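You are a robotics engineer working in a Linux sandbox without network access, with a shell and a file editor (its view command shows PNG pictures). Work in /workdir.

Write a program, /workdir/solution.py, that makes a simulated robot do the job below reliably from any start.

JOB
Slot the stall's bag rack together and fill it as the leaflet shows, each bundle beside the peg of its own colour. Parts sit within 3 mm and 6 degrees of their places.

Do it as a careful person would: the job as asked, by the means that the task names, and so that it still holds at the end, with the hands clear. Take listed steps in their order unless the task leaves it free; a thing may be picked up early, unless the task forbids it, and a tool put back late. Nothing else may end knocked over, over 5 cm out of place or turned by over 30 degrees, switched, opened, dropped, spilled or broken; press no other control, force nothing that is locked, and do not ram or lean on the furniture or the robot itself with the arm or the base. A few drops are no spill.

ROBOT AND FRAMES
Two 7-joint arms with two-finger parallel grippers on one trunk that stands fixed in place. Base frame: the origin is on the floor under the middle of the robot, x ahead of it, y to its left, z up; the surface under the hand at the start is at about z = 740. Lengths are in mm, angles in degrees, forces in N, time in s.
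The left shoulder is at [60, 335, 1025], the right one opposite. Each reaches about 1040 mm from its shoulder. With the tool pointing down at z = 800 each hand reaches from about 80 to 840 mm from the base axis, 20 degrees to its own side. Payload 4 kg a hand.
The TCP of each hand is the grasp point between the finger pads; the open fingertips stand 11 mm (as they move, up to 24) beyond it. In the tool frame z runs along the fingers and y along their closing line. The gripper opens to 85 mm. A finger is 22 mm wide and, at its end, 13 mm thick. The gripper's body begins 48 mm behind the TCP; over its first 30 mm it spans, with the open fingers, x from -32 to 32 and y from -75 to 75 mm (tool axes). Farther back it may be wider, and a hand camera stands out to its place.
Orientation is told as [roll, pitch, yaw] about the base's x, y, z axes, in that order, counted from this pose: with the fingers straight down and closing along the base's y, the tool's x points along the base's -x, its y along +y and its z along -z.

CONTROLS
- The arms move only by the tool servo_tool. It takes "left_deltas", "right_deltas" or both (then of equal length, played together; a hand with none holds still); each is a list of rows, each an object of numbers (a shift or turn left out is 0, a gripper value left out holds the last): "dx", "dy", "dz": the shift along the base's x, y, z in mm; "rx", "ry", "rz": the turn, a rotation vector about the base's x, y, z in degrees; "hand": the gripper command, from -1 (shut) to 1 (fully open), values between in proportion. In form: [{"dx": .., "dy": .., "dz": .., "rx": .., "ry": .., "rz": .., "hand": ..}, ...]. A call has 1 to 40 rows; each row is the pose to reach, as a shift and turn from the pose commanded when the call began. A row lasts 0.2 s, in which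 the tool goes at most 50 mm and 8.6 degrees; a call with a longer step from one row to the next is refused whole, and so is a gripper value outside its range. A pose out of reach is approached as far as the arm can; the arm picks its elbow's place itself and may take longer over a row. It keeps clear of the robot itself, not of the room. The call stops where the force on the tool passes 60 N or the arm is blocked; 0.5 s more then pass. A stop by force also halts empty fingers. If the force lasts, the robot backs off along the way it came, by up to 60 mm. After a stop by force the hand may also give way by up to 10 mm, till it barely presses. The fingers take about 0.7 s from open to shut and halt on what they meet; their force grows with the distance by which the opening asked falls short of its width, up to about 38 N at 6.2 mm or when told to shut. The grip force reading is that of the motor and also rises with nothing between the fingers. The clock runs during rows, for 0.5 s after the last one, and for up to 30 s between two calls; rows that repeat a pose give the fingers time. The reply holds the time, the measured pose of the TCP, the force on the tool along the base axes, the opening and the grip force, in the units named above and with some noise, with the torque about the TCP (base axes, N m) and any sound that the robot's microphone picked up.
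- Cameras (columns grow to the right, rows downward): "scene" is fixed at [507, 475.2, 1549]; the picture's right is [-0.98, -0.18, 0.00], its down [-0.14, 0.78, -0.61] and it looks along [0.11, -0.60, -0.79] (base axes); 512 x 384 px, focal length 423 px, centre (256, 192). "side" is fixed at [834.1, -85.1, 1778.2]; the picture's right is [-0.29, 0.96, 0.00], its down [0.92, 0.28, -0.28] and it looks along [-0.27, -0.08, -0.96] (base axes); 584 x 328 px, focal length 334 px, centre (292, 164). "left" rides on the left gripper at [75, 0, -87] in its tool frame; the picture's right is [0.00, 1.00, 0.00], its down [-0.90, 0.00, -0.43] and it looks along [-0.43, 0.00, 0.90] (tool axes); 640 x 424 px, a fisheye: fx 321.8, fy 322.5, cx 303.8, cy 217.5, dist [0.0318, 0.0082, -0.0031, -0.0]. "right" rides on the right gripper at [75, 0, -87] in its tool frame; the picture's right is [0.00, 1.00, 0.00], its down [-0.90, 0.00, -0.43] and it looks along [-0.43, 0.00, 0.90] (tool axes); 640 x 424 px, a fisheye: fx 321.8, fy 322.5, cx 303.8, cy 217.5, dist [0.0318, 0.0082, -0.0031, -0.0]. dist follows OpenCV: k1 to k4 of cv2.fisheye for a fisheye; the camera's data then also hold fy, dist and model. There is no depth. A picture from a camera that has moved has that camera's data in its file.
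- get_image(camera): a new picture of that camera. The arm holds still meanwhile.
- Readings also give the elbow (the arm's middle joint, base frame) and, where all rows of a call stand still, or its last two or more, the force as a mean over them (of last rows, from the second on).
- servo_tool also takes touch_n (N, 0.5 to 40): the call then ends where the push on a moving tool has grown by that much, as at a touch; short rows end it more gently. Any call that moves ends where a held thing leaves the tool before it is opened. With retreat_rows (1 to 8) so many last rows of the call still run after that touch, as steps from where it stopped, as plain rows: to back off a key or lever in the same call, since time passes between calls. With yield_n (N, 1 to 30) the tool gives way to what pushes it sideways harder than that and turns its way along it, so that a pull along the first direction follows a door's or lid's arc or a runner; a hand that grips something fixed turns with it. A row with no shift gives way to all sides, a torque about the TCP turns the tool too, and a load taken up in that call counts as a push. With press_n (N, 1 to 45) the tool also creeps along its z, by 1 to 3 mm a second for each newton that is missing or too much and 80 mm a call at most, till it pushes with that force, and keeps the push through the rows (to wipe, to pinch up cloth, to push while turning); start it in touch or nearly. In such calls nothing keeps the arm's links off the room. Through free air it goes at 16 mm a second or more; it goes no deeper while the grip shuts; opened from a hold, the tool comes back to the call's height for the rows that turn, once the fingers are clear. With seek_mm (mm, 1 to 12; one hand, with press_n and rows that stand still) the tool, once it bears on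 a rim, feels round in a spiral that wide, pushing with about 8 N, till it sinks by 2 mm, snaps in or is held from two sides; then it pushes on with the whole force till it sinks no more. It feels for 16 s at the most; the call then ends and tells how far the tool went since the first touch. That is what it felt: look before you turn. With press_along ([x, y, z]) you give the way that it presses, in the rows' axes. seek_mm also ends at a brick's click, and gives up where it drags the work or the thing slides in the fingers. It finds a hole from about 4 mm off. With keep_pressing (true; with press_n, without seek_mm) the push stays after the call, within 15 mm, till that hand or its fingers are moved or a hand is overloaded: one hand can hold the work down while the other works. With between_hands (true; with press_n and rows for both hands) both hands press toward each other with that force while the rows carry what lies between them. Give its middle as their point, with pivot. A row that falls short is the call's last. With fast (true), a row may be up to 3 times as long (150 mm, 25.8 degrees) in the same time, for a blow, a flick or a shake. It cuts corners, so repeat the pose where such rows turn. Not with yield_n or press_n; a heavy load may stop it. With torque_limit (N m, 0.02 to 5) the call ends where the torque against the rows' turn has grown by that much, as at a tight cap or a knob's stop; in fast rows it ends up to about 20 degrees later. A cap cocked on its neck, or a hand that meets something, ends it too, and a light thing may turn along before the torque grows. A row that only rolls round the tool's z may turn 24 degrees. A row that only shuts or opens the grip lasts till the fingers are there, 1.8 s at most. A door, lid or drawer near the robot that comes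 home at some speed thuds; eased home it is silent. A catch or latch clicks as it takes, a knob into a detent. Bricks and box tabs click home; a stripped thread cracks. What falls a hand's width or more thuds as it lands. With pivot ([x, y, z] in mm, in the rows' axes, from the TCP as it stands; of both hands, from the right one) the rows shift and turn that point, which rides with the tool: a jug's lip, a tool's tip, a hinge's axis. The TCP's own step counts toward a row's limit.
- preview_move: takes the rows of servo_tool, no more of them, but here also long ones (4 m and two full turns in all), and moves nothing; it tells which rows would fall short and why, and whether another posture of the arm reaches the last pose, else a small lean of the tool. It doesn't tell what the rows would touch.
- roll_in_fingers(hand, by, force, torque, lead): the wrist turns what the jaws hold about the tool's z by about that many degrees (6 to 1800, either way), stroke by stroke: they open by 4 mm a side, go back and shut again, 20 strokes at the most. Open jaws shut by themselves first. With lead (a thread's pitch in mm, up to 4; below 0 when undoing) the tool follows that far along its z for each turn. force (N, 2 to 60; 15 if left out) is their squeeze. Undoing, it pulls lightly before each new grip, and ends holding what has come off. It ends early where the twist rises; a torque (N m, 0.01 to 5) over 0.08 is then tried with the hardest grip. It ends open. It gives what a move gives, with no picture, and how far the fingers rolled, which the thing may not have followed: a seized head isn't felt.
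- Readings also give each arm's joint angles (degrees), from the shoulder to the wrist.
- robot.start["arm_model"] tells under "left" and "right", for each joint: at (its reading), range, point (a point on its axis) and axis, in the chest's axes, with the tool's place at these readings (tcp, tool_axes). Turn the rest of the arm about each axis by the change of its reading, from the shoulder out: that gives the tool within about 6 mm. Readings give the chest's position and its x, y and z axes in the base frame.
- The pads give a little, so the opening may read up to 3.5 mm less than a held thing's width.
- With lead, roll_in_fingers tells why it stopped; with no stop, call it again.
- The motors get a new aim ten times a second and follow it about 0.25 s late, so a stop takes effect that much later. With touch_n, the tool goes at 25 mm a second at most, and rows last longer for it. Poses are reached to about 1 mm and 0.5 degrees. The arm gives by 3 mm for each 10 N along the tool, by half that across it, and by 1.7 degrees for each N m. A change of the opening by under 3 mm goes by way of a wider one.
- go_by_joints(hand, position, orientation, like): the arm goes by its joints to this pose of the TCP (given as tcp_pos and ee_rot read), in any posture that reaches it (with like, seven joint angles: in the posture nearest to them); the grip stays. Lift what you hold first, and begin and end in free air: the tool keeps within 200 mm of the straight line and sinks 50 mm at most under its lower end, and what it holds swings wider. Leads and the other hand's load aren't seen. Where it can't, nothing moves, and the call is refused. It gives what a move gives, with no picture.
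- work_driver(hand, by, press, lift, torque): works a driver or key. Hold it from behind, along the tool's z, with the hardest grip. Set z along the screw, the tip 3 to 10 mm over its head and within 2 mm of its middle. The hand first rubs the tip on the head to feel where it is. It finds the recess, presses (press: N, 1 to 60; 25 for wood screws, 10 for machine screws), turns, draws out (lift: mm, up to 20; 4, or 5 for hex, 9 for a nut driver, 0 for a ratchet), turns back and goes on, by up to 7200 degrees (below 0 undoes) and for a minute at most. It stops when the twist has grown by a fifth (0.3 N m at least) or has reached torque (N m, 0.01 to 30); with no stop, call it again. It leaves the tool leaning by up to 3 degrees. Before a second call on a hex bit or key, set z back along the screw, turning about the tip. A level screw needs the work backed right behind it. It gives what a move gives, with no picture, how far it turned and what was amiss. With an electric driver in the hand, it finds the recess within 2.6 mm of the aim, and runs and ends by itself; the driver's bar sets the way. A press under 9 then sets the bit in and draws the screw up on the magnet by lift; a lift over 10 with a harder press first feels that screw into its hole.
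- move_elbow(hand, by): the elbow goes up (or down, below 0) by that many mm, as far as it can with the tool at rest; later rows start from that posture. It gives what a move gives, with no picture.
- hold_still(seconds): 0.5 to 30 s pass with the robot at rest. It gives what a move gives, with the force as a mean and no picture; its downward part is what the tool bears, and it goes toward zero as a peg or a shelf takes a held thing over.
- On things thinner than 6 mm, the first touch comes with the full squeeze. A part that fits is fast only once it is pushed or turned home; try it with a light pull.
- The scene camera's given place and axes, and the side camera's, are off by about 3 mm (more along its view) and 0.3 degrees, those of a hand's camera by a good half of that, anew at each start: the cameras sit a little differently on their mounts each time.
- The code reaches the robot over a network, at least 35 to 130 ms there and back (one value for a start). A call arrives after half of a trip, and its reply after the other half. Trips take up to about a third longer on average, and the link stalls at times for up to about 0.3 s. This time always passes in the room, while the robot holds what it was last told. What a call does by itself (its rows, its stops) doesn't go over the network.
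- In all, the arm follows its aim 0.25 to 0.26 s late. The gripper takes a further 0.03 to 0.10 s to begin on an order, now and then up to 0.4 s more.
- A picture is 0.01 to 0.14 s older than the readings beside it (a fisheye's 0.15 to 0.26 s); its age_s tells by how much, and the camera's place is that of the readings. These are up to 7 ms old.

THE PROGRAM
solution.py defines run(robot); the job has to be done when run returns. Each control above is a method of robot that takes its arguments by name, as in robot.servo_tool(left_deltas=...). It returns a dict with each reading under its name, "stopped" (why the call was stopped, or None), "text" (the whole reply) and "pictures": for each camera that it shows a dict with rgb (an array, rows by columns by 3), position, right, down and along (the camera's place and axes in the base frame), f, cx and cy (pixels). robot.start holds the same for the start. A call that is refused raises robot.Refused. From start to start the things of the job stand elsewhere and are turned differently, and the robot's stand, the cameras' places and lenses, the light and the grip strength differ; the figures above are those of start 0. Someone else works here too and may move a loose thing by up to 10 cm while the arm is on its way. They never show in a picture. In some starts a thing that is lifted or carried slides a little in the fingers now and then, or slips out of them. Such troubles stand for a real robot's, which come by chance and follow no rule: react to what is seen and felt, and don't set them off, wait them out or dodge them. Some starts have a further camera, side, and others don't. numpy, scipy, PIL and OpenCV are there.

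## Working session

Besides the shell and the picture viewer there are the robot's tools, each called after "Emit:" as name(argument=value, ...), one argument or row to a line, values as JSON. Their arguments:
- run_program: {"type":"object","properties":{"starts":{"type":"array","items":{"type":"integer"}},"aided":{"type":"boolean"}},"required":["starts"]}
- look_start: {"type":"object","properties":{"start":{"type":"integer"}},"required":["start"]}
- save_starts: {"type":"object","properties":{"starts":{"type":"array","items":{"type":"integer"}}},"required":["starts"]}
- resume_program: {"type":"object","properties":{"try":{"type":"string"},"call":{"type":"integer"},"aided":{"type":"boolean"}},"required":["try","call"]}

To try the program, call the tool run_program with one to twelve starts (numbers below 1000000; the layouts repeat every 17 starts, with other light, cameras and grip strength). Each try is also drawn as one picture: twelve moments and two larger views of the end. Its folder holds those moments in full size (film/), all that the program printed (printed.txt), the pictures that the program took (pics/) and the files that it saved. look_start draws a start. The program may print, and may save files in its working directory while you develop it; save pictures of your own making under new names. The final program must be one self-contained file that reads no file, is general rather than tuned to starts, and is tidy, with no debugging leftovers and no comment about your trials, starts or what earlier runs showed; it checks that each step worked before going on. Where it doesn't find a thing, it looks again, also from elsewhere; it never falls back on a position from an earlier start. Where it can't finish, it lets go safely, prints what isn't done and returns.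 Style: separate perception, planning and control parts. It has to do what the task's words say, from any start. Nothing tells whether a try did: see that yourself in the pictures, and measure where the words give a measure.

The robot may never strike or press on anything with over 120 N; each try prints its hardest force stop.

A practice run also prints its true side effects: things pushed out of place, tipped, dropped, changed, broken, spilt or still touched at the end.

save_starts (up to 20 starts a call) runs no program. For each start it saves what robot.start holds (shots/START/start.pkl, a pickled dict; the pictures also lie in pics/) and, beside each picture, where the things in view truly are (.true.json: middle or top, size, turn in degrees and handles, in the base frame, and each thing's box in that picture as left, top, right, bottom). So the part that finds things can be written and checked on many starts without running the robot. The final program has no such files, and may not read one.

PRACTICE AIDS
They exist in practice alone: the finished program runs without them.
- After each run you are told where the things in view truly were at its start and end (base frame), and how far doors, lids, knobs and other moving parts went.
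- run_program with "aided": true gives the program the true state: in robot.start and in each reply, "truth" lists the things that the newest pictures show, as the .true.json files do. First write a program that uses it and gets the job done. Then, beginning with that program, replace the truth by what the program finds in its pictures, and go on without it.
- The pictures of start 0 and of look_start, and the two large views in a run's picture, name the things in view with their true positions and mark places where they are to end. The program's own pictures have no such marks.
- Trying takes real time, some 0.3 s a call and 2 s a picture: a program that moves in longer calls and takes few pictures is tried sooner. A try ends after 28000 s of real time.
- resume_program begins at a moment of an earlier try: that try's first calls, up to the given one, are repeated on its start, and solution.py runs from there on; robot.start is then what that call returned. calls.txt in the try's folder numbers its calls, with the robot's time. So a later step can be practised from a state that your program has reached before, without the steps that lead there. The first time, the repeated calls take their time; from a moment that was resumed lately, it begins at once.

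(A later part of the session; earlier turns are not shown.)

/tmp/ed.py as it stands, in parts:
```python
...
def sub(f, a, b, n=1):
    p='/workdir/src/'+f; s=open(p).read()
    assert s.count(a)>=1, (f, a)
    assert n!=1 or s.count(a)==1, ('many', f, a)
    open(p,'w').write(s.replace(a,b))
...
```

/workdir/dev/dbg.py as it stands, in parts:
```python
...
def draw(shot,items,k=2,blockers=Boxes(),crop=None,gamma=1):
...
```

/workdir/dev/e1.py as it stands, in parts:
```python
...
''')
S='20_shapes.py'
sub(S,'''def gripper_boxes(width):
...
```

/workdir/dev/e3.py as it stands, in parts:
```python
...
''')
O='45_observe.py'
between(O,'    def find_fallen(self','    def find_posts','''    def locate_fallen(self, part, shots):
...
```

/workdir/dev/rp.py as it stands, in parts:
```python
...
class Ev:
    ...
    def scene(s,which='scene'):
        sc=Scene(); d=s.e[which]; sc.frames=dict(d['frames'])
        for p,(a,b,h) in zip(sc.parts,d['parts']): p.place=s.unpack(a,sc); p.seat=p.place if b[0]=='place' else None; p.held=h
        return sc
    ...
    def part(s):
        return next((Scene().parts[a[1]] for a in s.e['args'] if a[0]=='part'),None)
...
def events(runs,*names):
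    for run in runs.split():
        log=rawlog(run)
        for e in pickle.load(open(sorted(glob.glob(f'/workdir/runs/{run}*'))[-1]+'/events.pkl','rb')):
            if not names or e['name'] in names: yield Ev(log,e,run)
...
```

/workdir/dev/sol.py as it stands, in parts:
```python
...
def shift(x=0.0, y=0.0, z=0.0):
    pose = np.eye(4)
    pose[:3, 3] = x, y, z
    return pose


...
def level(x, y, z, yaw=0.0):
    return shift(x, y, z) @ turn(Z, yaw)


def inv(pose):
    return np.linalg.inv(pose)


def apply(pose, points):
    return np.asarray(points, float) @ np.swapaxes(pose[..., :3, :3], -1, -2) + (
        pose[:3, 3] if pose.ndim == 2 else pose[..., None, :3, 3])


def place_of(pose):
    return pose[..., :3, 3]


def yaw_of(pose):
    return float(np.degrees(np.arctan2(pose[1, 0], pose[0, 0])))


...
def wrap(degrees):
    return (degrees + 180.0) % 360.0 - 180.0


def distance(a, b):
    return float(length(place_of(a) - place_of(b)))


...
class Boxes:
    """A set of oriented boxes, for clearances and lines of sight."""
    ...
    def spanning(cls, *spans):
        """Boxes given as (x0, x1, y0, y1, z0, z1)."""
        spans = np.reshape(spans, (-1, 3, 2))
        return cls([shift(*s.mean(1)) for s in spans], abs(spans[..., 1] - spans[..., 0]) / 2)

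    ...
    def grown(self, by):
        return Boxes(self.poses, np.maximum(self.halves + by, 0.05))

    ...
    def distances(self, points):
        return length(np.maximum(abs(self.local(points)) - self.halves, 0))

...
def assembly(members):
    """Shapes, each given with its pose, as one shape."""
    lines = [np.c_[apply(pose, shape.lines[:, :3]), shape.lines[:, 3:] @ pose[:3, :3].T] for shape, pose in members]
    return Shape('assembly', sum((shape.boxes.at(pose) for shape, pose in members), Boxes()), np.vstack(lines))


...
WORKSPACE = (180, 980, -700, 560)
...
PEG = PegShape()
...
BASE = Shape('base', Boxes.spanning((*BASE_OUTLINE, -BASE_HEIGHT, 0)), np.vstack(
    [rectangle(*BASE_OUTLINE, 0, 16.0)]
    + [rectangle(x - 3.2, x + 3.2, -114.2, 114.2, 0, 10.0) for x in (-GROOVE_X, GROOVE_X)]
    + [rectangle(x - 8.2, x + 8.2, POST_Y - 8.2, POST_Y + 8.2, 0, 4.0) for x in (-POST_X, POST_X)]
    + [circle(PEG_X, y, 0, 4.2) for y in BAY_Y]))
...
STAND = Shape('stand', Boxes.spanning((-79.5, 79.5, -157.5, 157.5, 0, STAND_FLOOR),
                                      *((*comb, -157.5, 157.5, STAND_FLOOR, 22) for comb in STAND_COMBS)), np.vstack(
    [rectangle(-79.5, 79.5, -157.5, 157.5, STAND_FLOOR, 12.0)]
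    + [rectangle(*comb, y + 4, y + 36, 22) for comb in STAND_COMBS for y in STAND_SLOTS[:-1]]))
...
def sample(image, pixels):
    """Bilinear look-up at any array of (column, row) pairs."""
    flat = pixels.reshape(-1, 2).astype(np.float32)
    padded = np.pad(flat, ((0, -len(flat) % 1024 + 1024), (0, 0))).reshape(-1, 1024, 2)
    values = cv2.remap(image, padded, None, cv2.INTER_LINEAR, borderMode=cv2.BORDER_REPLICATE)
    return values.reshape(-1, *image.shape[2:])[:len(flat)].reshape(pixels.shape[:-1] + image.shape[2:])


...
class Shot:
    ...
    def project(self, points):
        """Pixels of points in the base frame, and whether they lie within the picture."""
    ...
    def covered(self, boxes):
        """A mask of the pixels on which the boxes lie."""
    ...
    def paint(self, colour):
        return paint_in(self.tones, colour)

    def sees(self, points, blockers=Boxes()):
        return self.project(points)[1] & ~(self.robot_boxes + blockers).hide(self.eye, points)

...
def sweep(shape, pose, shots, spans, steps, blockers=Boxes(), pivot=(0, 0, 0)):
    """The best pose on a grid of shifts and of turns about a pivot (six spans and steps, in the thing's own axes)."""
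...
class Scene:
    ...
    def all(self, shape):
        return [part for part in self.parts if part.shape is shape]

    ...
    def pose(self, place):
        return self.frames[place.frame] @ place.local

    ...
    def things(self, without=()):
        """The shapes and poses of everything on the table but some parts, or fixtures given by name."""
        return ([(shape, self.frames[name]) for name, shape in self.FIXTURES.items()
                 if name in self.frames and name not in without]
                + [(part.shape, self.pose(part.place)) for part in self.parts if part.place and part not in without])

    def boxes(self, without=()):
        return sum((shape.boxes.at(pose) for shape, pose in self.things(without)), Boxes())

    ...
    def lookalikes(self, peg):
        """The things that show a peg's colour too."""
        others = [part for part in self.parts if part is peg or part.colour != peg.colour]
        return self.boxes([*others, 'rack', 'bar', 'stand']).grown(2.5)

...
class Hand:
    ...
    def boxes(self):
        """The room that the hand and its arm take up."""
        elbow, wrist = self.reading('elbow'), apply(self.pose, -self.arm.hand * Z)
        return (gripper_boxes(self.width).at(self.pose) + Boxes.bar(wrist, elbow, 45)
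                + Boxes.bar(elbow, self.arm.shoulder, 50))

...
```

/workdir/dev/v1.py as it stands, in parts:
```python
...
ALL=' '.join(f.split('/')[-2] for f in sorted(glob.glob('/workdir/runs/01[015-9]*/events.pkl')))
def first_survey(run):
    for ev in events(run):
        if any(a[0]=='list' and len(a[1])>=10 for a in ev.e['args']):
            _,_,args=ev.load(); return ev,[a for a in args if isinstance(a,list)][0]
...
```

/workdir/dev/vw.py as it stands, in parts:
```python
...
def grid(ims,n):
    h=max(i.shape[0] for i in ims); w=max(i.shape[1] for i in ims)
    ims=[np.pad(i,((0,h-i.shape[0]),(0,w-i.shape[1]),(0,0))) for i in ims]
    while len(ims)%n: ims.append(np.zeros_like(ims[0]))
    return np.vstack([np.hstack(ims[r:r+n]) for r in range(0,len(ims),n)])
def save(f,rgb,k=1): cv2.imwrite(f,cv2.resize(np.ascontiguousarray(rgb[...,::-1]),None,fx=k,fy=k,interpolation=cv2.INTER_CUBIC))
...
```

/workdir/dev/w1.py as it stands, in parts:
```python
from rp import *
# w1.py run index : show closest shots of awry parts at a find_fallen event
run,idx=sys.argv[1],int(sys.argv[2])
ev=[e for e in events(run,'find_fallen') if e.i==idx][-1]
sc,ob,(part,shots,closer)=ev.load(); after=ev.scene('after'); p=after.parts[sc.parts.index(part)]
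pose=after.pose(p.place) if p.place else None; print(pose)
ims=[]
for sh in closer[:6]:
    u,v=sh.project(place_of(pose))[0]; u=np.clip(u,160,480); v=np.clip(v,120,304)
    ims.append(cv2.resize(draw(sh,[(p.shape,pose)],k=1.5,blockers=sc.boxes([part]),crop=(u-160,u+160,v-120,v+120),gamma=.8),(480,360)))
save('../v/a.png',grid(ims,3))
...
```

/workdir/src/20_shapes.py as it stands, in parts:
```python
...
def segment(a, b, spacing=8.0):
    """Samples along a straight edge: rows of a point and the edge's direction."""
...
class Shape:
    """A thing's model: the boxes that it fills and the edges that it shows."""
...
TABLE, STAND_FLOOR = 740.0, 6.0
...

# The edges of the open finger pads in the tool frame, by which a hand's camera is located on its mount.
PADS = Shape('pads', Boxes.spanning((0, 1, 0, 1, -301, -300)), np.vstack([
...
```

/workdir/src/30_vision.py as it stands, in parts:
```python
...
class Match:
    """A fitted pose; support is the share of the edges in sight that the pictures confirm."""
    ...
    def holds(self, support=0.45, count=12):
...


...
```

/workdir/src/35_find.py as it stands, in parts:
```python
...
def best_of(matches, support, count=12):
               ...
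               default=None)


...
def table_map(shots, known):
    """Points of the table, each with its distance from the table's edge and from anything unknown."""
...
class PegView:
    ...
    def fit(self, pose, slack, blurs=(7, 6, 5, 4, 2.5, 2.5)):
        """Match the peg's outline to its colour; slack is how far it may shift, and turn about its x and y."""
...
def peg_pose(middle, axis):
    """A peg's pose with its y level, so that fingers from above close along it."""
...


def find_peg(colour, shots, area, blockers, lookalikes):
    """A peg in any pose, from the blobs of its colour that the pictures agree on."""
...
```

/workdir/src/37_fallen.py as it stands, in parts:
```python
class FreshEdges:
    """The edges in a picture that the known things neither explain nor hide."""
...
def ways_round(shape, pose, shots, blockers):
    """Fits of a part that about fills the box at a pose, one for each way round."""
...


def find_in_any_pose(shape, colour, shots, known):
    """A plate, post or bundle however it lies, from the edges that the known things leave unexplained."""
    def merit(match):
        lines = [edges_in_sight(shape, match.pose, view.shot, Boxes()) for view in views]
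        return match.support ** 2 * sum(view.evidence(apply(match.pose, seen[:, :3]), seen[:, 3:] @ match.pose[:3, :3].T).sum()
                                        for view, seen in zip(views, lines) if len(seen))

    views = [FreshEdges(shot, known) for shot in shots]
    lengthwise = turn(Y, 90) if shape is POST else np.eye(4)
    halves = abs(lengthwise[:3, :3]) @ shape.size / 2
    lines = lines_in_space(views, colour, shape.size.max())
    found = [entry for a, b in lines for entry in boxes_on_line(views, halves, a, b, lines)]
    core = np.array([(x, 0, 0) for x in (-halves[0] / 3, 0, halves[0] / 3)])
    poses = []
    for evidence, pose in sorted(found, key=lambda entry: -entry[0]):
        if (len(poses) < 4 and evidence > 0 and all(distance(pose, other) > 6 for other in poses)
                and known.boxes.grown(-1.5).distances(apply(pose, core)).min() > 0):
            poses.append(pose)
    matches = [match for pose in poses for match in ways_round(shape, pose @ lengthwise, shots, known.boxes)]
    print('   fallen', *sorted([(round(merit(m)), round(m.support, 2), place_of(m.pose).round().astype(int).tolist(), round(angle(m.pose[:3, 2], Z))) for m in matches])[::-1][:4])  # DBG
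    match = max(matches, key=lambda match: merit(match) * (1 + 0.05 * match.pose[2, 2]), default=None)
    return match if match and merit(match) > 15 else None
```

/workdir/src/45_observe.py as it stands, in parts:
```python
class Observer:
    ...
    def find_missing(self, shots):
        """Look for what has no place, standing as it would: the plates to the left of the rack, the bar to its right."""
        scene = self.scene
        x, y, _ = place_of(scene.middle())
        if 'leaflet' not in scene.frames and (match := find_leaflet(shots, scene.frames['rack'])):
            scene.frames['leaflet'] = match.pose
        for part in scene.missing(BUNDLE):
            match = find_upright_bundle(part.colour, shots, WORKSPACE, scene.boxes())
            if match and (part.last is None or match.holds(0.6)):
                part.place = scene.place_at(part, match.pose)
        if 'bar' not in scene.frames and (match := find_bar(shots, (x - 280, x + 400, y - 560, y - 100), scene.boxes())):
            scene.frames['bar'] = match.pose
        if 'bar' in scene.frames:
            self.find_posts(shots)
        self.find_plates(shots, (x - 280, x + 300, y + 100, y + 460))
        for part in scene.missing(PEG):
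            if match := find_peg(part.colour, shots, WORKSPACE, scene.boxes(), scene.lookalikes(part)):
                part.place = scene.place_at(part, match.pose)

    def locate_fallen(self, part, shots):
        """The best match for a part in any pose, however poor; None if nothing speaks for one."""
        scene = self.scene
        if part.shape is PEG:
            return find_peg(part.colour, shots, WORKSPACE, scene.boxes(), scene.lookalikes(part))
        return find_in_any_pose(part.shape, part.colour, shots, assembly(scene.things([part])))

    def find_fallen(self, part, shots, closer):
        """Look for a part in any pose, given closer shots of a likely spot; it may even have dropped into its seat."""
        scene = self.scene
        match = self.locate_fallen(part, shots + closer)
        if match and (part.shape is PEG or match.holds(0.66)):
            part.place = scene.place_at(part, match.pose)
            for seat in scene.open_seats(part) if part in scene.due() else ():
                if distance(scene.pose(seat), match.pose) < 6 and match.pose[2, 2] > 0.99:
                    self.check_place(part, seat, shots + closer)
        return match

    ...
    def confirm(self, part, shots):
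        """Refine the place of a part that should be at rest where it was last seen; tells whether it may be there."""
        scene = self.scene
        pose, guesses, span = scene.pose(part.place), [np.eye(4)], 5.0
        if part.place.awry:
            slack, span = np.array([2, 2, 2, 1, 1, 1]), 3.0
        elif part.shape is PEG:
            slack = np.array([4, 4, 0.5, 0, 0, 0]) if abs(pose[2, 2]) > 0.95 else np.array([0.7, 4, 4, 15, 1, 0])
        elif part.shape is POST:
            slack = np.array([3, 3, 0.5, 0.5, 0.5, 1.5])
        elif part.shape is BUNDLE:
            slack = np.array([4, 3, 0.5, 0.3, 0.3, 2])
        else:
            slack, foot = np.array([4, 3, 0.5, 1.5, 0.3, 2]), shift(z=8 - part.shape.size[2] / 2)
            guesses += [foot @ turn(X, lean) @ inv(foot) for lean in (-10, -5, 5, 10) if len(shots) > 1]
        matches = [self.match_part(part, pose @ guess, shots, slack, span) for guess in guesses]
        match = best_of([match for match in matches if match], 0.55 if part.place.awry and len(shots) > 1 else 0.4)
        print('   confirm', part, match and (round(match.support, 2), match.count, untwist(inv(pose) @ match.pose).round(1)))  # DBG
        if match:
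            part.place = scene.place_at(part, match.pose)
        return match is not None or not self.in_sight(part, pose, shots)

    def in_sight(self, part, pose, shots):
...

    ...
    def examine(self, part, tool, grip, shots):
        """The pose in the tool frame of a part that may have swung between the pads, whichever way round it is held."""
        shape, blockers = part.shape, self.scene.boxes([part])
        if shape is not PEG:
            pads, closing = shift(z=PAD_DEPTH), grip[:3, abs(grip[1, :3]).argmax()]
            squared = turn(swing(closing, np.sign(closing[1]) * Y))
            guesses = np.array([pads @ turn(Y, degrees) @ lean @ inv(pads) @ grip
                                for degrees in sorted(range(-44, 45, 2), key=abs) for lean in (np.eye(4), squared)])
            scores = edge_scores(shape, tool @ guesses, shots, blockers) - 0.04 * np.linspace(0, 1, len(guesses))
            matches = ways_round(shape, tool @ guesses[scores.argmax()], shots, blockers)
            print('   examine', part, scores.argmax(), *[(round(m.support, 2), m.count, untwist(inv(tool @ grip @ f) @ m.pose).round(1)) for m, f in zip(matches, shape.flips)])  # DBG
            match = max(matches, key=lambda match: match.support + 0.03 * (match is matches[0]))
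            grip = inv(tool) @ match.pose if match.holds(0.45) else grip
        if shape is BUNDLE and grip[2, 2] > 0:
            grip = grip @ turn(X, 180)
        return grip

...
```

```bash
cd /workdir/dev; OMP_NUM_THREADS=1 python3 w1.py 016_start40 232; sed -n 1,218p ../src/30_vision.py | grep -n -A14 -E '^def edge_scores|^class Match|^def best_of|^def edges_in_sight'
```

```text
[[  1.     0.    -0.   587.66]
 [  0.     0.05   1.     2.64]
 [  0.    -1.     0.05 742.49]
 [  0.     0.     0.     1.  ]]
[510.0, 175.0, 778.0] 0
[550.0, 175.0, 778.0] 0
[609.0, 153.0, 783.0] 42
[633.0, 175.0, 778.0] 6
[670.0, 175.0, 778.0] 0
147:class Match:
148-    """A fitted pose; support is the share of the edges in sight that the pictures confirm."""
149-    pose: np.ndarray
150-    support: float
151-    count: int
152-
153-    def holds(self, support=0.45, count=12):
154-        return self.support >= support and self.count >= count
155-
156-
157:def edges_in_sight(shape, pose, shot, blockers):
158-    """The edge samples that a shot can show, thinned out where they are foreshortened."""
159-    eye = apply(inv(pose), shot.eye)
160-    lines = shape.edges(eye)
161-    breadth = np.minimum(1.4 * length(np.cross(unit(lines[:, :3] - eye), lines[:, 3:])), 1)
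162-    lines = lines[(np.diff(np.floor(np.cumsum(np.r_[0.5, breadth]))) > 0) & (breadth > 0.35)]
163-    return lines[shot.sees(apply(pose, lines[:, :3]), blockers)]
164-
165-
166:def edge_scores(shape, poses, shots, blockers=Boxes(), most=120):
167-    """Mean edge strength for each of many poses that lie close to the first of them."""
168-    total, count = np.zeros(len(poses)), np.full(len(poses), 4.0)
169-    for shot in shots:
170-        lines = edges_in_sight(shape, poses[0], shot, blockers)
171-        lines = lines[::len(lines) // most + 1]
172-        directions = lines[:, 3:] @ poses[:, :3, :3].transpose(0, 2, 1)
173-        pixels, normals, inside = shot.edge_normals(apply(poses, lines[:, :3]), directions)
174-        total += (shot.edge_strength(pixels, normals) * inside).sum(1)
175-        count += inside.sum(1)
176-    return total / count
177-
178-
179-def sweep(shape, pose, shots, spans, steps, blockers=Boxes(), pivot=(0, 0, 0)):
180-    """The best pose on a grid of shifts and of turns about a pivot (six spans and steps, in the thing's own axes)."""
```

View /workdir/v/a.png

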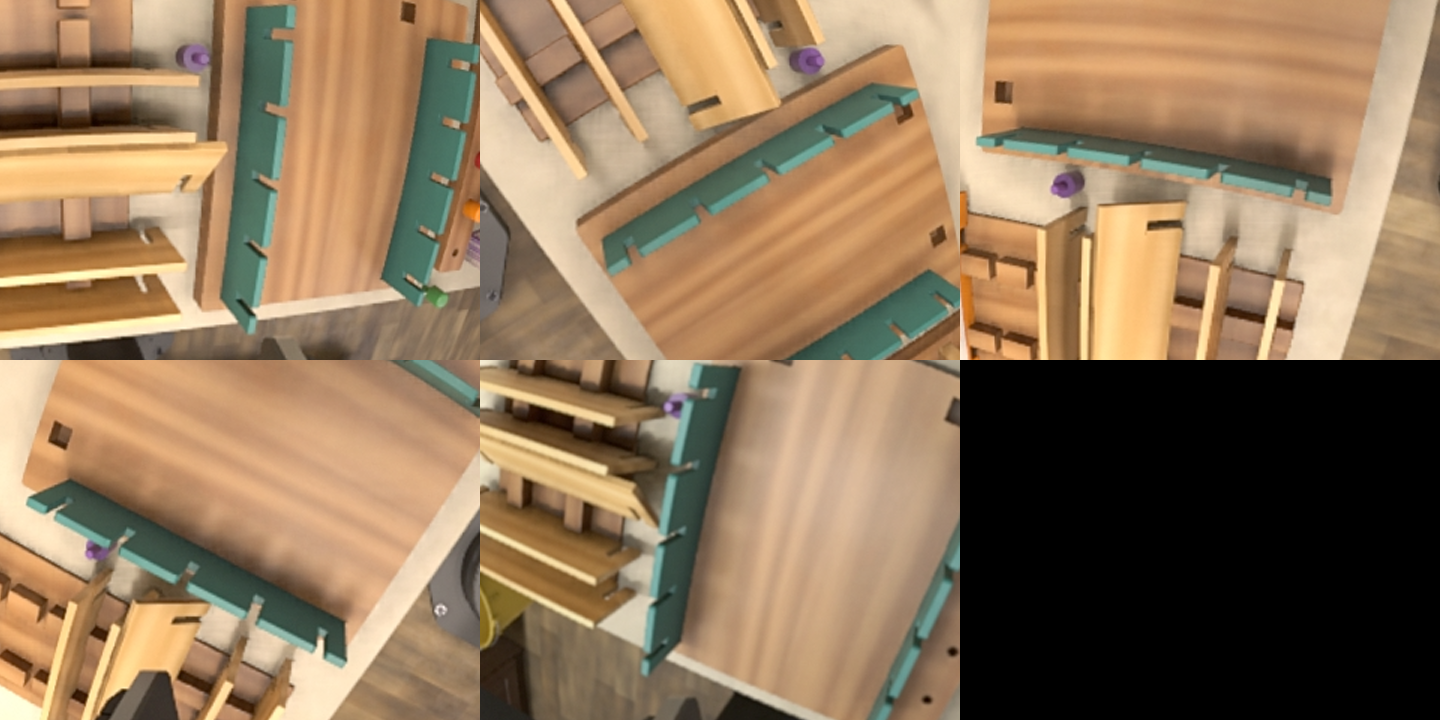

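```bash
cd /workdir; grep -n -A32 '^def table_map' src/*.py | cut -d- -f3- ; sed -n 179,218p src/30_vision.py; grep -n -A12 '^def settle' src/35_find.py | cut -d- -f2-; grep -n -A42 '^def find_peg' src/35_find.py | cut -d- -f2-; cat dev/ed.py dev/v1.py
```

```text
src/35_find.py:168:def table_map(shots, known):
    """Points of the table, each with its distance from the table's edge and from anything unknown."""
    def bare(shot):
        return ramp(length(shot.tones[..., :2]), 0.13, 0.09) * ramp(abs(shot.tones[..., 2] + 0.12), 0.45, 0.35)

    plan = Plan(WORKSPACE, TABLE, 5.0)
    points = plan.points.reshape(-1, 3)
    taken = (known.distances(points + Z).min(1) < 12).reshape(plan.points.shape[:2])
    free = cv2.medianBlur(np.uint8((plan.blend(shots, bare, known) > 0.55) | taken), 5)
    return points, ndimage.distance_transform_edt(np.pad(free, 1))[1:-1, 1:-1].ravel() * plan.cell


class PegView:
    """The rays that pass close by a place, each with the likelihood that it shows a peg's colour."""

    def __init__(self, colour, centre, shots, blockers, lookalikes):
        grid = np.stack(np.meshgrid(*[np.arange(-34, 35, 2.0)] * 2), -1).reshape(-1, 2)
        grid = grid[length(grid) < 33]
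        self.blockers, self.eyes, rows = blockers, [shot.eye for shot in shots], []
        for index, shot in enumerate(shots):
            points = apply(shift(*centre) @ turn(swing(Z, shot.eye - centre)), np.c_[grid, 0 * grid[:, 0]])
            points = points[shot.sees(points + 8 * unit(shot.eye - points), blockers.grown(1.0))]
            pixels = shot.project(points)[0]
            clear = sample(np.float32(shot.covered(lookalikes)), pixels) < 0.1
            rows.append(np.c_[points, unit(points - shot.eye), sample(shot.paint(colour), pixels),
                              np.full(len(points), index)][clear])
        rows = np.vstack(rows)
        self.points, self.rays, self.paint, self.shot = rows[:, :3], rows[:, 3:6], rows[:, 6], rows[:, 7].astype(int)

    def outline(self, middle, axis, radius, half):
        """The signed distance of each ray from the outline of a cylinder."""
        offset = self.points - middle
        cosine = self.rays @ axis
def sweep(shape, pose, shots, spans, steps, blockers=Boxes(), pivot=(0, 0, 0)):
    """The best pose on a grid of shifts and of turns about a pivot (six spans and steps, in the thing's own axes)."""
    axes = [np.arange(-(span // step), span // step + 1) * step for span, step in zip(spans, steps)]
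    grid = np.array(sorted(itertools.product(*axes), key=lambda six: sum(map(abs, six))), float)
    moves = np.tile(np.eye(4), (len(grid), 1, 1))
    moves[:, :3, 3], moves[:, :3, :3] = grid[:, :3], Rotation.from_rotvec(grid[:, 3:], degrees=True).as_matrix()
    moves = shift(*pivot) @ moves @ inv(shift(*pivot))
    scores = edge_scores(shape, pose @ moves, shots, blockers)
    return pose @ moves[np.argmax(scores - 0.012 * length(grid / np.maximum(spans, 1e-9)))]


def fit(shape, pose, shots, slack, blockers=Boxes(), reaches=(4, 3, 2, 1.5), prior=None):
    """Pull a model's edges onto the pictures' edges; slack is how far each of its six freedoms may stray."""
    prior = pose if prior is None else prior
    stiffness = 1 / np.maximum(slack, 1e-4) ** 2
    support, count = 0.0, 0
    for reach in reaches:
        rows, offsets, strengths = [], [], []
        for shot in shots:
            lines = edges_in_sight(shape, pose, shot, blockers)
            if len(lines):
                pixels, normals, _ = shot.edge_normals(apply(pose, lines[:, :3]), lines[:, 3:] @ pose[:3, :3].T)
                nudged = np.array([pose @ twist(six) for six in 0.01 * np.eye(6)])
                rows.append(np.sum((shot.project(apply(nudged, lines[:, :3]))[0] - pixels) * normals, 2).T / 0.01)
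                offset, strength = shot.nearest_edges(pixels, normals, reach)
                offsets.append(offset)
                strengths.append(strength)
        if not rows:
            break
        rows, offsets, strengths = np.vstack(rows), np.concatenate(offsets), np.concatenate(strengths)
        strayed, step = untwist(inv(prior) @ pose), np.zeros(6)
        for _ in range(6):
            weights = strengths / (1 + ((offsets - rows @ step) / (0.4 * reach)) ** 2) ** 2
            step = np.linalg.solve(rows.T @ (rows * weights[:, None]) + np.diag(stiffness),
                                   rows.T @ (weights * offsets) - stiffness * strayed)
        pose = pose @ twist(step)
        count = len(offsets)
        support = float(np.mean((strengths > 0.2) & (abs(offsets - rows @ step) < 1.3)))
    return Match(pose, support, count)

71:def settle(shape, pose, shots, blockers=Boxes(), span=6.0):
    """Fit a thing that stands level, from a pose that is some mm and a few degrees off."""
    pose = sweep(shape, pose, shots, (span, span, 0, 0, 0, 3), (span / 4, span / 4, 1, 1, 1, 1), blockers)
    return fit(shape, pose, shots, np.array([span, span, 0.3, 0, 0, 3]), blockers, (3, 2, 1.5))


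def best_of(matches, support, count=12):
    return max((match for match in matches if match.holds(support, count)), key=lambda match: match.support,
               default=None)


def find_base(shots, area, blockers=Boxes()):
    """The rack's frame, from the base's dark grooves and holes."""
240:def find_peg(colour, shots, area, blockers, lookalikes):
    """A peg in any pose, from the blobs of its colour that the pictures agree on."""
    heights = TABLE + np.arange(10, 100, 5.0)
    spots, layers = [], []
    for shot in shots:
        paint = shot.paint(colour) * ~shot.covered(lookalikes)
        scale = shot.focal[0] / (shot.eye[2] - TABLE)
        layers.append(cv2.GaussianBlur(paint, (0, 0), 4 * scale))
        _, _, stats, middles = cv2.connectedComponentsWithStats(np.uint8(layers[-1] > 0.45))
        for ray in shot.rays(middles[1:][stats[1:, cv2.CC_STAT_AREA] > 30 * scale ** 2]):
            spots.extend(shot.eye + ray * ((heights - shot.eye[2]) / ray[2])[:, None])
    spots = np.array([spot for spot in spots if area[0] < spot[0] < area[1] and area[2] < spot[1] < area[3]])
    if not len(spots):
        return None
    votes = sum(shot.sees(spots, blockers) * (sample(layer, shot.project(spots)[0]) - 0.3)
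                for shot, layer in zip(shots, layers))
    votes = votes - 0.004 * (spots[:, 2] - TABLE) - 10 * (blockers.distances(spots).min(1, initial=99) < 3)
    return resting_peg(colour, spots[np.argmax(votes)], shots, blockers, lookalikes)


def resting_peg(colour, spot, shots, blockers, lookalikes):
    """The pose of the peg near a spot: standing, lying or on its head if one of these fits, or else leaning."""
    view = PegView(colour, spot, shots, blockers, lookalikes)
    column = np.c_[np.tile(spot[:2], (130, 1)), TABLE + np.arange(130)]
    filled = blockers.grown(np.array([2, 2, 0])).distances(column).min(1, initial=9) < 0.5
    guesses = [(Z, TABLE - PEG.TIP)]
    for floor in [TABLE, *column[:-1, 2][filled[:-1] & ~filled[1:]]]:
        guesses += [(turn(Z, heading)[:3, 0], floor + PEG.RADIUS) for heading in range(0, 360, 45)]
        guesses += [(-Z, floor + PEG.HALF)] + [(Z, floor + PEG.HALF), (Z, floor - PEG.TIP)] * int(floor > TABLE)
    ray = unit(sum(unit(eye - spot) for eye in view.eyes))
    matches = [view.fit(peg_pose(spot + ray * (z - spot[2]) / ray[2], axis), (8, 8, 0, 20 * (axis[2] == 0), 0))
               for axis, z in guesses]

    def merit(match):
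        underside = place_of(match.pose) - 8 * Z
        return match.support - 0.05 * (match.pose[2, 2] < -0.5) - (blockers.distances(underside[None]).min() == 0)

    stable = max(matches, key=merit)
    leaning = max((view.fit(stable.pose @ turn(lean), (6, 6, 4, 20, 20)) for lean in (30 * X, -30 * X, 30 * Y, -30 * Y)),
                  key=lambda match: match.support)
    best = leaning if leaning.support > stable.support + 0.05 and 20 < angle(Z, leaning.pose[:3, 2]) < 160 else stable
    return best_of([Match(peg_pose(place_of(best.pose), best.pose[:3, 2]), best.support, best.count)], 0.65, 40)
import sys
def sub(f, a, b, n=1):
    p='/workdir/src/'+f; s=open(p).read()
    assert s.count(a)>=1, (f, a)
    assert n!=1 or s.count(a)==1, ('many', f, a)
    open(p,'w').write(s.replace(a,b))
def between(f, a, b, new):
    """replace from the start of a up to (not including) b"""
    p='/workdir/src/'+f; s=open(p).read()
    i=s.index(a); j=s.index(b,i+1) if b else len(s)
    open(p,'w').write(s[:i]+new+s[j:])
"""first survey regression"""
from k6 import *
import builtins
ALL=' '.join(f.split('/')[-2] for f in sorted(glob.glob('/workdir/runs/01[015-9]*/events.pkl')))
def first_survey(run):
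    for ev in events(run):
        if any(a[0]=='list' and len(a[1])>=10 for a in ev.e['args']):
            _,_,args=ev.load(); return ev,[a for a in args if isinstance(a,list)][0]
def errors(sc,ts):
    out=[]
    for t in ts:
        shp=next((SHAPES[k] for k,v in NAMES.items() if v in t['name']),None)
        if shp:
            ps=[apply(sc.pose(p.place),[0,0,-7*(shp is PEG)]) for p in sc.all(shp) if p.place and (shp not in (PEG,BUNDLE) or p.colour in t['name'])]
            e=min([length(p-t['centre']) for p in ps],default=99); out.append((round(float(e),1),t['name']))
    return sorted(out)[::-1]
if __name__=='__main__':
  for run in (sys.argv[1] if len(sys.argv)>1 else ALL).split():
    ev,shots=first_survey(run); t0=time.time(); sol.print=lambda *a:None
    sc=Scene(); ob=Observer(sc)
    if hasattr(ob,'look_over'): ob.find_rack(shots); ob.look_over(shots)
    else: ob.find_rack(shots); ob.find_missing(shots)
    ts=tr(ev.log,0) or truth(int(run.split('start')[1])%17); e=errors(sc,ts)
    ps=[place_of(sc.pose(p.place)) for p in sc.all(POST) if p.place]
    print(run,[str(p) for p in sc.parts if not p.place],e[:2],'mean %.1f'%np.mean([x[0] for x in e]),'posts in bar',[fmt(apply(inv(sc.frames['bar']),p)[:2]) for p in ps],round(time.time()-t0))
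```

```bash
cd /workdir/dev; cat > x1.py <<'E'
from ed import *
sub('20_shapes.py', '''# The edges of the open finger pads''', '''# The table; its frame lies on its near edge, with x across the top.
TOP = Shape('table', Boxes.spanning((0, 1500, -1500, 1500, -TABLE, 0)), segment((0, -450, 0), (0, 450, 0), 10.0))

# The edges of the open finger pads''')
sub('35_find.py', '''class PegView:''', '''def find_table_edge(table, shots, known):
    """The table's frame, from where its map begins and from the edge that the pictures show there."""
    points, room = table
    inner = points[room > 30]
    x, y = np.transpose([(inner[inner[:, 1] == y, 0].min() - 32, y) for y in np.unique(inner[:, 1])])
    guess = level(np.median(x), y.min() + 450, TABLE)
    guess = sweep(TOP, guess, shots, (21, 0, 0, 0, 0, 4), (1.5, 1, 1, 1, 1, 0.25), known)
    return best_of([fit(TOP, guess, shots, np.array([3, 0, 0, 0, 0, 0.3]), known)], 0.4, 60)


class PegView:''')
E
PYTHONPATH=. python3 x1.py; cd ..; python3 dev/build.py dev/wrap.py; cd dev; cat > w4.py <<'E'
from v1 import *
ims=[]
for run in ALL.split():
    try: ev,shots=first_survey(run)
    except Exception: continue
    sol.print=lambda *a:None
    sc=[e for e in events(run) if e.i==ev.i][-1].scene('after')
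    t=table_map(shots,sc.boxes()); m=find_table_edge(t,shots,sc.boxes())
    if not m: print(run,None); continue
    e=apply(inv(m.pose),place_of(sc.frames['rack']))
    print(run,int(run.split('start')[1])%17,place_of(m.pose).round(1),'yaw %.2f'%yaw_of(m.pose),'sup %.2f'%m.support,m.count,'rack at %.1f'%e[0],'yaw %.1f'%wrap(yaw_of(sc.frames['rack'])-yaw_of(m.pose)))
    if len(ims)<6 and run.startswith('016'): ims.append(cv2.resize(draw(shots[5],[(TOP,m.pose)],k=1,blockers=sc.boxes()),(480,318)))
save('../v/a.png',grid(ims,3))
E
OMP_NUM_THREADS=1 python3 w4.py
```

```text
010_start0 0 [ 398.9 -135.   740. ] yaw -0.11 sup 0.81 280 rack at 169.6 yaw -89.8
010_start12 12 [247.5 -85.  740. ] yaw -0.05 sup 0.72 320 rack at 165.7 yaw -88.2
010_start13 13 [299.5 -35.  740. ] yaw -0.03 sup 0.96 249 rack at 257.3 yaw 90.2
010_start2 2 [ 298.7 -140.   740. ] yaw -0.16 sup 0.81 326 rack at 165.3 yaw -89.9
010_start3 3 [348.8  65.  740. ] yaw 0.05 sup 0.95 301 rack at 172.8 yaw -94.5
010_start5 5 [248.3  10.  740. ] yaw -0.05 sup 0.85 275 rack at 163.4 yaw -90.4
011_start18 1 [398.3  60.  740. ] yaw 0.04 sup 0.98 245 rack at 198.2 yaw -90.2
011_start21 4 [397.5  15.  740. ] yaw -0.02 sup 0.93 241 rack at 178.2 yaw -90.0
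011_start24 7 [299.3 -35.  740. ] yaw 0.03 sup 0.94 259 rack at 218.7 yaw -94.2
011_start25 8 [298.6 -85.  740. ] yaw -0.14 sup 0.78 266 rack at 169.8 yaw -90.1
011_start26 9 [398.8 -40.  740. ] yaw 0.06 sup 0.91 307 rack at 147.5 yaw -92.9
011_start27 10 [350.1  15.  740. ] yaw 0.05 sup 0.75 265 rack at 173.6 yaw -90.9
011_start28 11 [299.9 -85.  740. ] yaw -0.17 sup 0.75 238 rack at 169.0 yaw -89.8
011_start31 14 [298.6 -35.  740. ] yaw 0.28 sup 0.86 323 rack at 170.0 yaw -90.1
011_start32 15 [449.  10. 740.] yaw 0.02 sup 0.94 286 rack at 176.0 yaw -89.9
011_start33 16 [249.5 -35.  740. ] yaw -0.12 sup 0.79 316 rack at 169.6 yaw -89.9
015_start34 0 [ 398.5 -135.   740. ] yaw -0.12 sup 0.92 273 rack at 168.9 yaw -89.9
015_start36 2 [ 299.6 -130.   740. ] yaw 0.10 sup 0.96 307 rack at 165.4 yaw -90.0
015_start37 3 [348.9  65.  740. ] yaw -0.04 sup 0.99 272 rack at 171.9 yaw -94.0
015_start38 4 [398.7  15.  740. ] yaw 0.00 sup 0.99 222 rack at 177.8 yaw -90.0
015_start39 5 [248.8  10.  740. ] yaw -0.07 sup 0.89 259 rack at 163.2 yaw -90.2
015_start44 10 [349.5  15.  740. ] yaw 0.09 sup 0.85 261 rack at 175.8 yaw -90.8
015_start47 13 [299.3 -35.  740. ] yaw 0.02 sup 0.87 240 rack at 257.9 yaw 90.3
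016_start40 6 [448.6 -85.  740. ] yaw 0.01 sup 0.98 282 rack at 158.4 yaw -89.9
016_start51 0 [ 399.2 -135.   740. ] yaw -0.30 sup 0.91 280 rack at 168.4 yaw -89.7
016_start53 2 [ 299.4 -140.   740. ] yaw 0.12 sup 0.79 303 rack at 165.5 yaw -90.0
016_start54 3 [348.4  65.  740. ] yaw -0.07 sup 0.94 257 rack at 172.0 yaw -94.3
016_start56 5 [249.3  10.  740. ] yaw -0.07 sup 0.86 265 rack at 163.1 yaw -90.3
```

View /workdir/v/a.png

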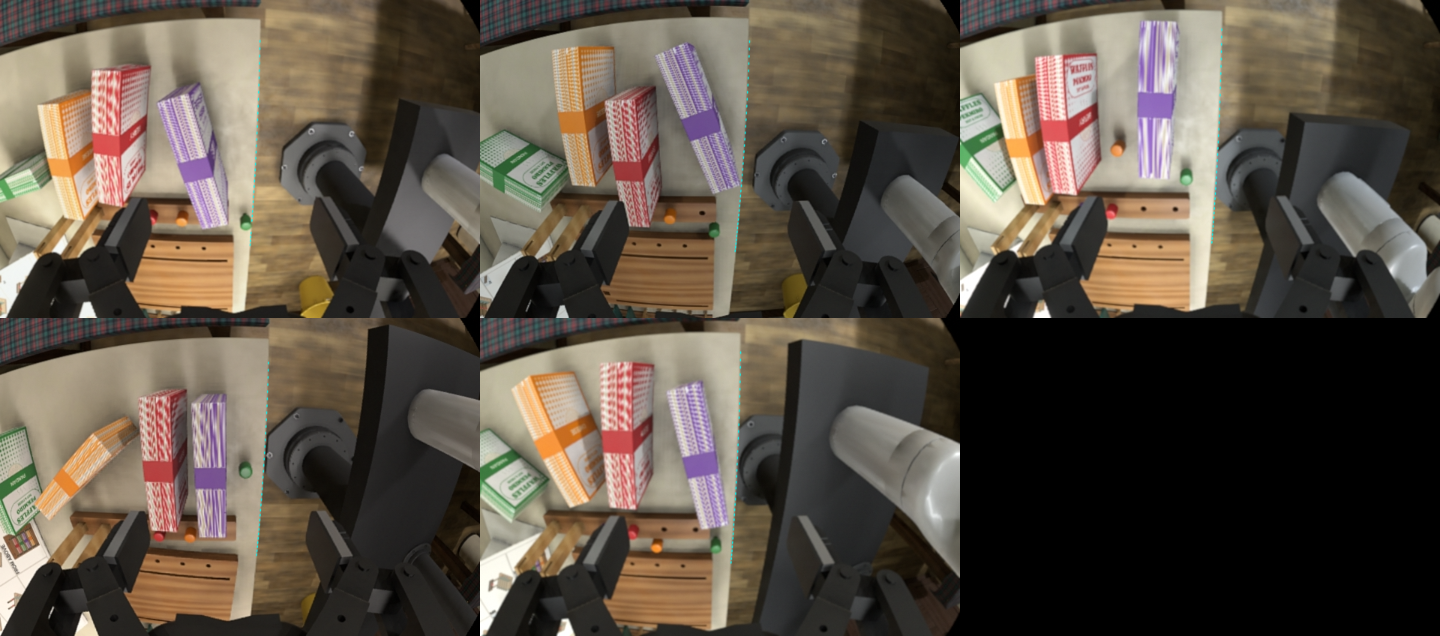

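```bash
cd /workdir/dev; cat > w5.py <<'E'
from v1 import *
run='016_start53'
ev,shots=first_survey(run)
sc=[e for e in events(run,'find_missing') if e.i==ev.i][-1].scene('after')
peg=[p for p in sc.all(PEG) if p.colour=='orange'][0]
orig=sol.resting_peg
def rp_(colour,spot,*a):
    m=orig(colour,spot,*a); print('spot',spot.round(),m and (m.support,m.count)); return m
sol.resting_peg=rp_
find_peg('orange',shots,WORKSPACE,sc.boxes(),sc.lookalikes(peg))
spot=np.array([444,-427,764.])
view=PegView('orange',spot,shots,sc.boxes(),sc.lookalikes(peg)); m=view.fit(shift(*spot),(8,8,0,0,0)); print(m.support,m.count,place_of(m.pose))
ims=[]
for sh in shots:
    if sh.sees(spot[None],sc.boxes())[0]:
        u,v=sh.project(spot)[0]; print(sh._i,u,v,sample(sh.paint('orange'),np.array([[u,v]])),sh.covered(sc.lookalikes(peg))[int(v),int(u)])
        u=np.clip(u,50,590); v=np.clip(v,50,374); ims.append(draw(sh,[],k=2.5,crop=(u-50,u+50,v-50,v+50))[:248,:248])
save('../v/a.png',grid(ims,6))
E
OMP_NUM_THREADS=1 python3 w5.py; sed -n 208,239p ../src/35_find.py
```

```text
spot [ 442. -424.  770.] None
0.6303939018056788 232 [ 443.8  -426.94  764.  ]
(6, 'left') 630.690274559081 228.73791488488953 [1.] False
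(12, 'right') 211.3835708631151 197.35379979096265 [0.72] False
(14, 'right') 334.24301045844504 197.59109195343345 [0.] False
(20, 'right') 183.83779524299598 212.23716654849832 [1.] False
(22, 'right') 347.4291079918738 213.2687584137568 [1.] False
        """The signed distance of each ray from the outline of a cylinder."""
        offset = self.points - middle
        cosine = self.rays @ axis
        sine = np.sqrt(np.maximum(1 - cosine ** 2, 1e-6))
        depth = np.sum(offset * self.rays, 1)
        along = (offset @ axis - depth * cosine) / sine
        across = np.sqrt(np.maximum(np.sum(offset ** 2, 1) - depth ** 2 - along ** 2, 1e-6))
        beyond, short = abs(along) - half * sine, radius * abs(cosine) + 0.2
        u, v = np.maximum(beyond, 0) / short, across / radius
        k = np.hypot(u, v)
        return np.maximum((k - 1) * k / np.hypot(u / short, v / radius), beyond - short)

    def silhouette(self, pose, stems, blur):
        axis, middle = pose[:3, 2], place_of(pose)
        head = self.outline(middle, axis, PEG.RADIUS, PEG.HALF)
        stem = self.outline(middle + axis * (PEG.TIP - PEG.HALF) / 2, axis, PEG.STEM_RADIUS, (-PEG.TIP - PEG.HALF) / 2)
        return np.clip(0.5 - np.minimum(head, np.where(stems, stem, np.inf)) / blur, 0, 1)

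    def fit(self, pose, slack, blurs=(7, 6, 5, 4, 2.5, 2.5)):
        """Match the peg's outline to its colour; slack is how far it may shift, and turn about its x and y."""
        prior, stiffness = pose, 1 / np.maximum(slack, 1e-3) ** 2

        def moved(five):
            return shift(*five[:3]) @ prior @ turn([*five[3:], 0])

        five, overlap = np.zeros(5), 0.0
        for blur in blurs:
            stem = apply(moved(five), [(0, 0, PEG.TIP + 6)])
            stems = np.array([not self.blockers.grown(-1.0).hide(eye, stem)[0] for eye in self.eyes])[self.shot]
            drawn = self.silhouette(moved(five), stems, blur)
            rows = np.array([self.silhouette(moved(five + step), stems, blur) - drawn for step in 0.3 * np.eye(5)]) / 0.3
            five = five + np.linalg.solve(rows @ rows.T + np.diag(stiffness), rows @ (self.paint - drawn) - stiffness * five)
```

View /workdir/v/a.png

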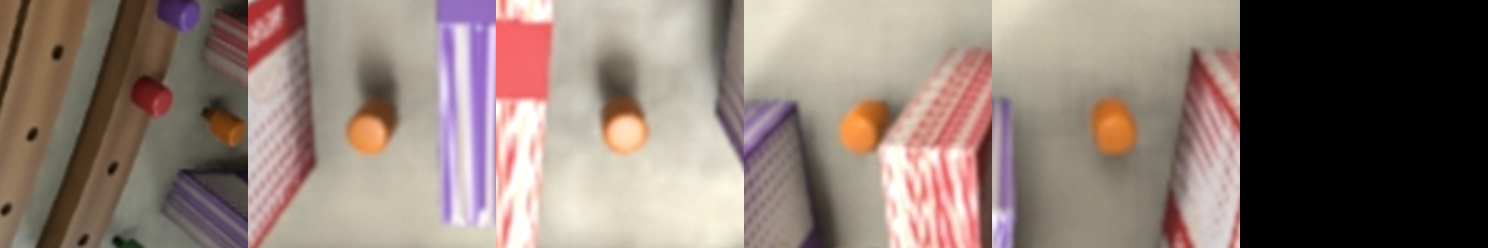

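```bash
cd /workdir/dev; cp -r ../src src_bak2; cat > x1.py <<'E'
from ed import *
# ---- perception
sub('35_find.py', '''    return best_of([Match(peg_pose(place_of(best.pose), best.pose[:3, 2]), best.support, best.count)], 0.65, 40)''',
 '''    return Match(peg_pose(place_of(best.pose), best.pose[:3, 2]), best.support, best.count)''')
sub('35_find.py', '"""A peg in any pose, from the blobs of its colour that the pictures agree on."""', '"""The best match for a peg in any pose, from the blobs of its colour that the pictures agree on."""')
sub('45_observe.py', '''            if match := find_peg(part.colour, shots, WORKSPACE, scene.boxes(), scene.lookalikes(part)):
                part.place''', '''            if (match := self.locate_fallen(part, shots)) and match.holds(0.65, 40):
                part.place''')
sub('45_observe.py', '''        return find_in_any_pose(part.shape, part.colour, shots, assembly(scene.things([part])))''',
 '''        feet = [(shape, shift(z=-shape.size[2]) @ pose) for shape, pose in scene.things() if shape in (BASE, STAND)]
        return find_in_any_pose(part.shape, part.colour, shots, assembly(scene.things([part]) + feet))''')
sub('45_observe.py', "if match and (part.shape is PEG or match.holds(0.66)):", "if match and match.holds(0.58 if part.shape is PEG else 0.66, 40):")
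sub('45_observe.py', "        return match is not None or not self.in_sight(part, pose, shots)", "        return match is not None or not (part.place.awry and len(shots) > 1 or self.in_sight(part, pose, shots))")
sub('45_observe.py', "grip = inv(tool) @ match.pose if match.holds(0.45) else grip", "grip = inv(tool) @ match.pose if match.holds(0.45, 30) else grip")
sub('30_vision.py', "    return total / count\n", "    return total / np.maximum(count, 0.6 * count.max())\n")
sub('37_fallen.py', '''    views = [FreshEdges(shot, known) for shot in shots]
''', '''    def fits_in(pose):
        return known.boxes.grown(-1.5).distances(apply(pose, core) + Z).min() > 0

    views = [FreshEdges(shot, known) for shot in shots]
''')
sub('37_fallen.py', '''        if (len(poses) < 4 and evidence > 0 and all(distance(pose, other) > 6 for other in poses)
                and known.boxes.grown(-1.5).distances(apply(pose, core)).min() > 0):
''', '''        if len(poses) < 4 and evidence > 0 and all(distance(pose, other) > 6 for other in poses) and fits_in(pose):
''')
sub('37_fallen.py', '''    matches = [match for pose in poses for match in ways_round(shape, pose @ lengthwise, shots, known.boxes)]
''', '''    matches = [match for pose in poses for match in ways_round(shape, pose @ lengthwise, shots, known.boxes)
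               if fits_in(match.pose @ inv(lengthwise))]
''')
E
PYTHONPATH=. python3 x1.py; cat q2.py q3.py; sed -n 1,70p ../src/35_find.py
```

```text
from rp import *
R15='015_start36 015_start37 015_start34 015_start44 015_start39 015_start38'
TR={0:[(560,122,780)],1:[(479,-83,765),(560,122,780)],2:[(526,89,794)],3:[(549,311,783)],4:[(572,-80,802)],5:[(572,-80,802),(519,143,783)],6:[(426,30,821)],7:[(663,-170,816)],8:[(569,-113,796),(663,-170,816)],9:[(663,167,764)],10:[(548,103,830)],11:[(550,-110,797)],12:[(412,-37,843)],13:[(403,-343,757)],15:[(600,-291,771)],16:[(0,0,0)]}
def cases(sel):
    for n,ev in enumerate(events(R15,'find_fallen')):
        if n in sel and n in TR:
            sc,ob,(part,shots)=ev.load()
            for p in sc.parts:
                if p.place and p.place.local[0,3]>1500: p.place=p.seat=None
            yield n,ev,sc,ob,part,shots
if __name__=='__main__':
  for n,ev,sc,ob,part,shots in cases(eval(sys.argv[1])):
    t0=time.time(); sol.print=lambda *a:None
    if len(sys.argv)>2: shots=shots[:11]
    shots=ob.tie(shots); ob.recheck(shots); shots=ob.tie(shots); t1=time.time(); print(n,'missing',[str(p) for p in sc.parts if not p.place])
    if len(sys.argv)<3: sol.print=print
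    parts=[part]+[p for p in sc.missing(part.shape) if p is not part and len(TR[n])>1][:1]; its=[]; kb=sc.boxes()
    for p in parts:
        m=ob.find_fallen(p,shots)
        print(n,p,m and (fmt(min((place_of(m.pose)-t for t in TR[n]),key=length)),round(angle(m.pose[:3,2],Z)),round(m.support,2),m.count),'t',round(t1-t0),round(time.time()-t1),flush=True)
        if m: its.append((p.shape,m.pose)); pickle.dump(m.pose,open(f'/tmp/fall_{n}_{len(its)}.pkl','wb'))
    if len(sys.argv)<3: sol.print=lambda *a:None; ob.recheck(shots); pickle.dump(dict(frames=sc.frames,parts=[(p.place and p.place.__dict__,bool(p.seat)) for p in sc.parts],table=table_map(shots,sc.boxes())),open(f'fall{n}.pkl','wb'))
    im=cv2.resize(draw(shots[-2],its,k=2,blockers=kb,crop=(70,570,0,330)),(500,330),interpolation=cv2.INTER_AREA); cv2.putText(im,f'{n}',(5,20),0,.7,(255,255,0),2); cv2.imwrite(f'/tmp/q2_{n:02d}.png',im)
from q2 import *
ims=[]
for n,ev,sc,ob,part,shots in cases(eval(sys.argv[1])):
    shots=ob.tie(shots); known=assembly(sc.things()); views=[FreshEdges(s,known) for s in shots]
    L=lines_in_space(views,part.colour,part.shape.size.max()); print(n,[(a.round().astype(int).tolist(),b.round().astype(int).tolist()) for a,b in L][:8])
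    for k in eval(sys.argv[2]):
        s=shots[k]; im=draw(s,[(known,np.eye(4),(255,0,255))],k=2)
        try: im2=draw(s,[(part.shape,pickle.load(open(f'/tmp/fall_{n}_1.pkl','rb')))],k=2,blockers=known.boxes); m=(im2==(0,255,255)).all(2)|(im2[...,0]<im2[...,2]-60); im[m]=im2[m]
        except Exception: pass
        for a,b in L: cv2.polylines(im,[((s.project(np.linspace(a,b,9))[0]+.5)*2*16).astype(np.int32)],False,(0,0,255),1,cv2.LINE_AA,4)
        u,v=s.project(np.array(TR[n][-1],float))[0]; u=int(np.clip(u,130,510)); v=int(np.clip(v,110,310))
        ims.append(im[2*v-220:2*v+220,2*u-260:2*u+260])
save('../v/a.png',grid(ims,3))

def camera_mount(picture, tool):
    """Where the hand's camera sits in the tool frame, from the open finger pads in its picture."""
    shot = Shot(picture, pose=tool @ CAMERA_MOUNT)
    pose = sweep(PADS, tool, [shot], (4.5, 4.5, 4.5, 0, 0, 0), (0.5, 0.5, 0.75, 1, 1, 1))
    match = fit(PADS, pose, [shot], np.array([4, 4, 4, 0.2, 0.2, 0.2]), reaches=(3, 2, 1.5), prior=tool)
    return inv(match.pose) @ shot.pose if match.holds(0.4) else None


class Plan:
    """A level grid over part of the table, onto which pictures are projected as if seen from straight above."""

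    def __init__(self, area, z, cell):
        x0, x1, y0, y1 = area
        self.cell, self.z = cell, z
        self.points = np.stack(np.meshgrid(np.arange(x0, x1, cell), np.arange(y0, y1, cell), [z]), -1)[:, :, 0]

    def blend(self, shots, layer, blockers=Boxes()):
        """The mean over the shots of an image that is made from each, leaving out what the blockers cover."""
        total, seen = 0.0, 0.3
        for shot in shots:
            pixels, inside = shot.project(self.points)
            weight = inside * (1 - sample(np.float32(shot.masked | shot.covered(blockers)), pixels))
            total, seen = total + weight * sample(layer(shot), pixels), seen + weight
        return (total / seen).astype(np.float32)

    def search(self, images, score, yaws, count, apart):
        """The level poses at which a score peaks.

        The score is given one function for each image, which takes a rectangle in the sought thing's axes as
        (x, y, half length, half width) and returns the image's mean over it for every place of the thing.
        """
        rows, columns = self.points.shape[:2]
        side = int(np.hypot(rows, columns)) + 2

        def means_of(image):
            def mean(x, y, half_x, half_y):
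                size = [2 * int(round(half / self.cell - 0.5)) + 1 for half in (half_x, half_y)]
                return np.roll(cv2.blur(image, size), (-round(y / self.cell), -round(x / self.cell)), (0, 1))
            return mean

        scores = []
        for yaw in yaws:
            warp = cv2.getRotationMatrix2D((columns / 2, rows / 2), float(yaw), 1.0)
            warp[:, 2] += (side - columns) / 2, (side - rows) / 2
            turned = score(*(means_of(cv2.warpAffine(image, warp, (side, side))) for image in images))
            scores.append(cv2.warpAffine(turned, warp, (columns, rows), flags=cv2.INTER_LINEAR | cv2.WARP_INVERSE_MAP))
        scores = np.array(scores)
        best = scores.max(0)
        found = []
        for _ in range(count):
            cell = np.unravel_index(best.argmax(), best.shape)
            found.append(level(*self.points[cell], yaws[scores[(..., *cell)].argmax()]))
            best[(abs(apply(inv(found[-1]), self.points)[..., :2]) < apart).all(-1)] = -np.inf
        return found


def area_round(pose, half_x, half_y=None):
    x, y, _ = place_of(pose)
    half_y = half_y or half_x
    return x - half_x, x + half_x, y - half_y, y + half_y


def dark_lines(shot):
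    """How much darker each pixel is than its surroundings, for grooves and holes."""
    red = cv2.GaussianBlur(np.float32(shot.rgb[..., 0]), (0, 0), 0.5) + 10
    size = 2 * int(7 * shot.focal[0] / (shot.eye[2] - TABLE) + 1.5) + 1
    return np.clip(1 - red / cv2.morphologyEx(red, cv2.MORPH_CLOSE, np.ones((size, size), np.uint8)), 0, 0.4)
```

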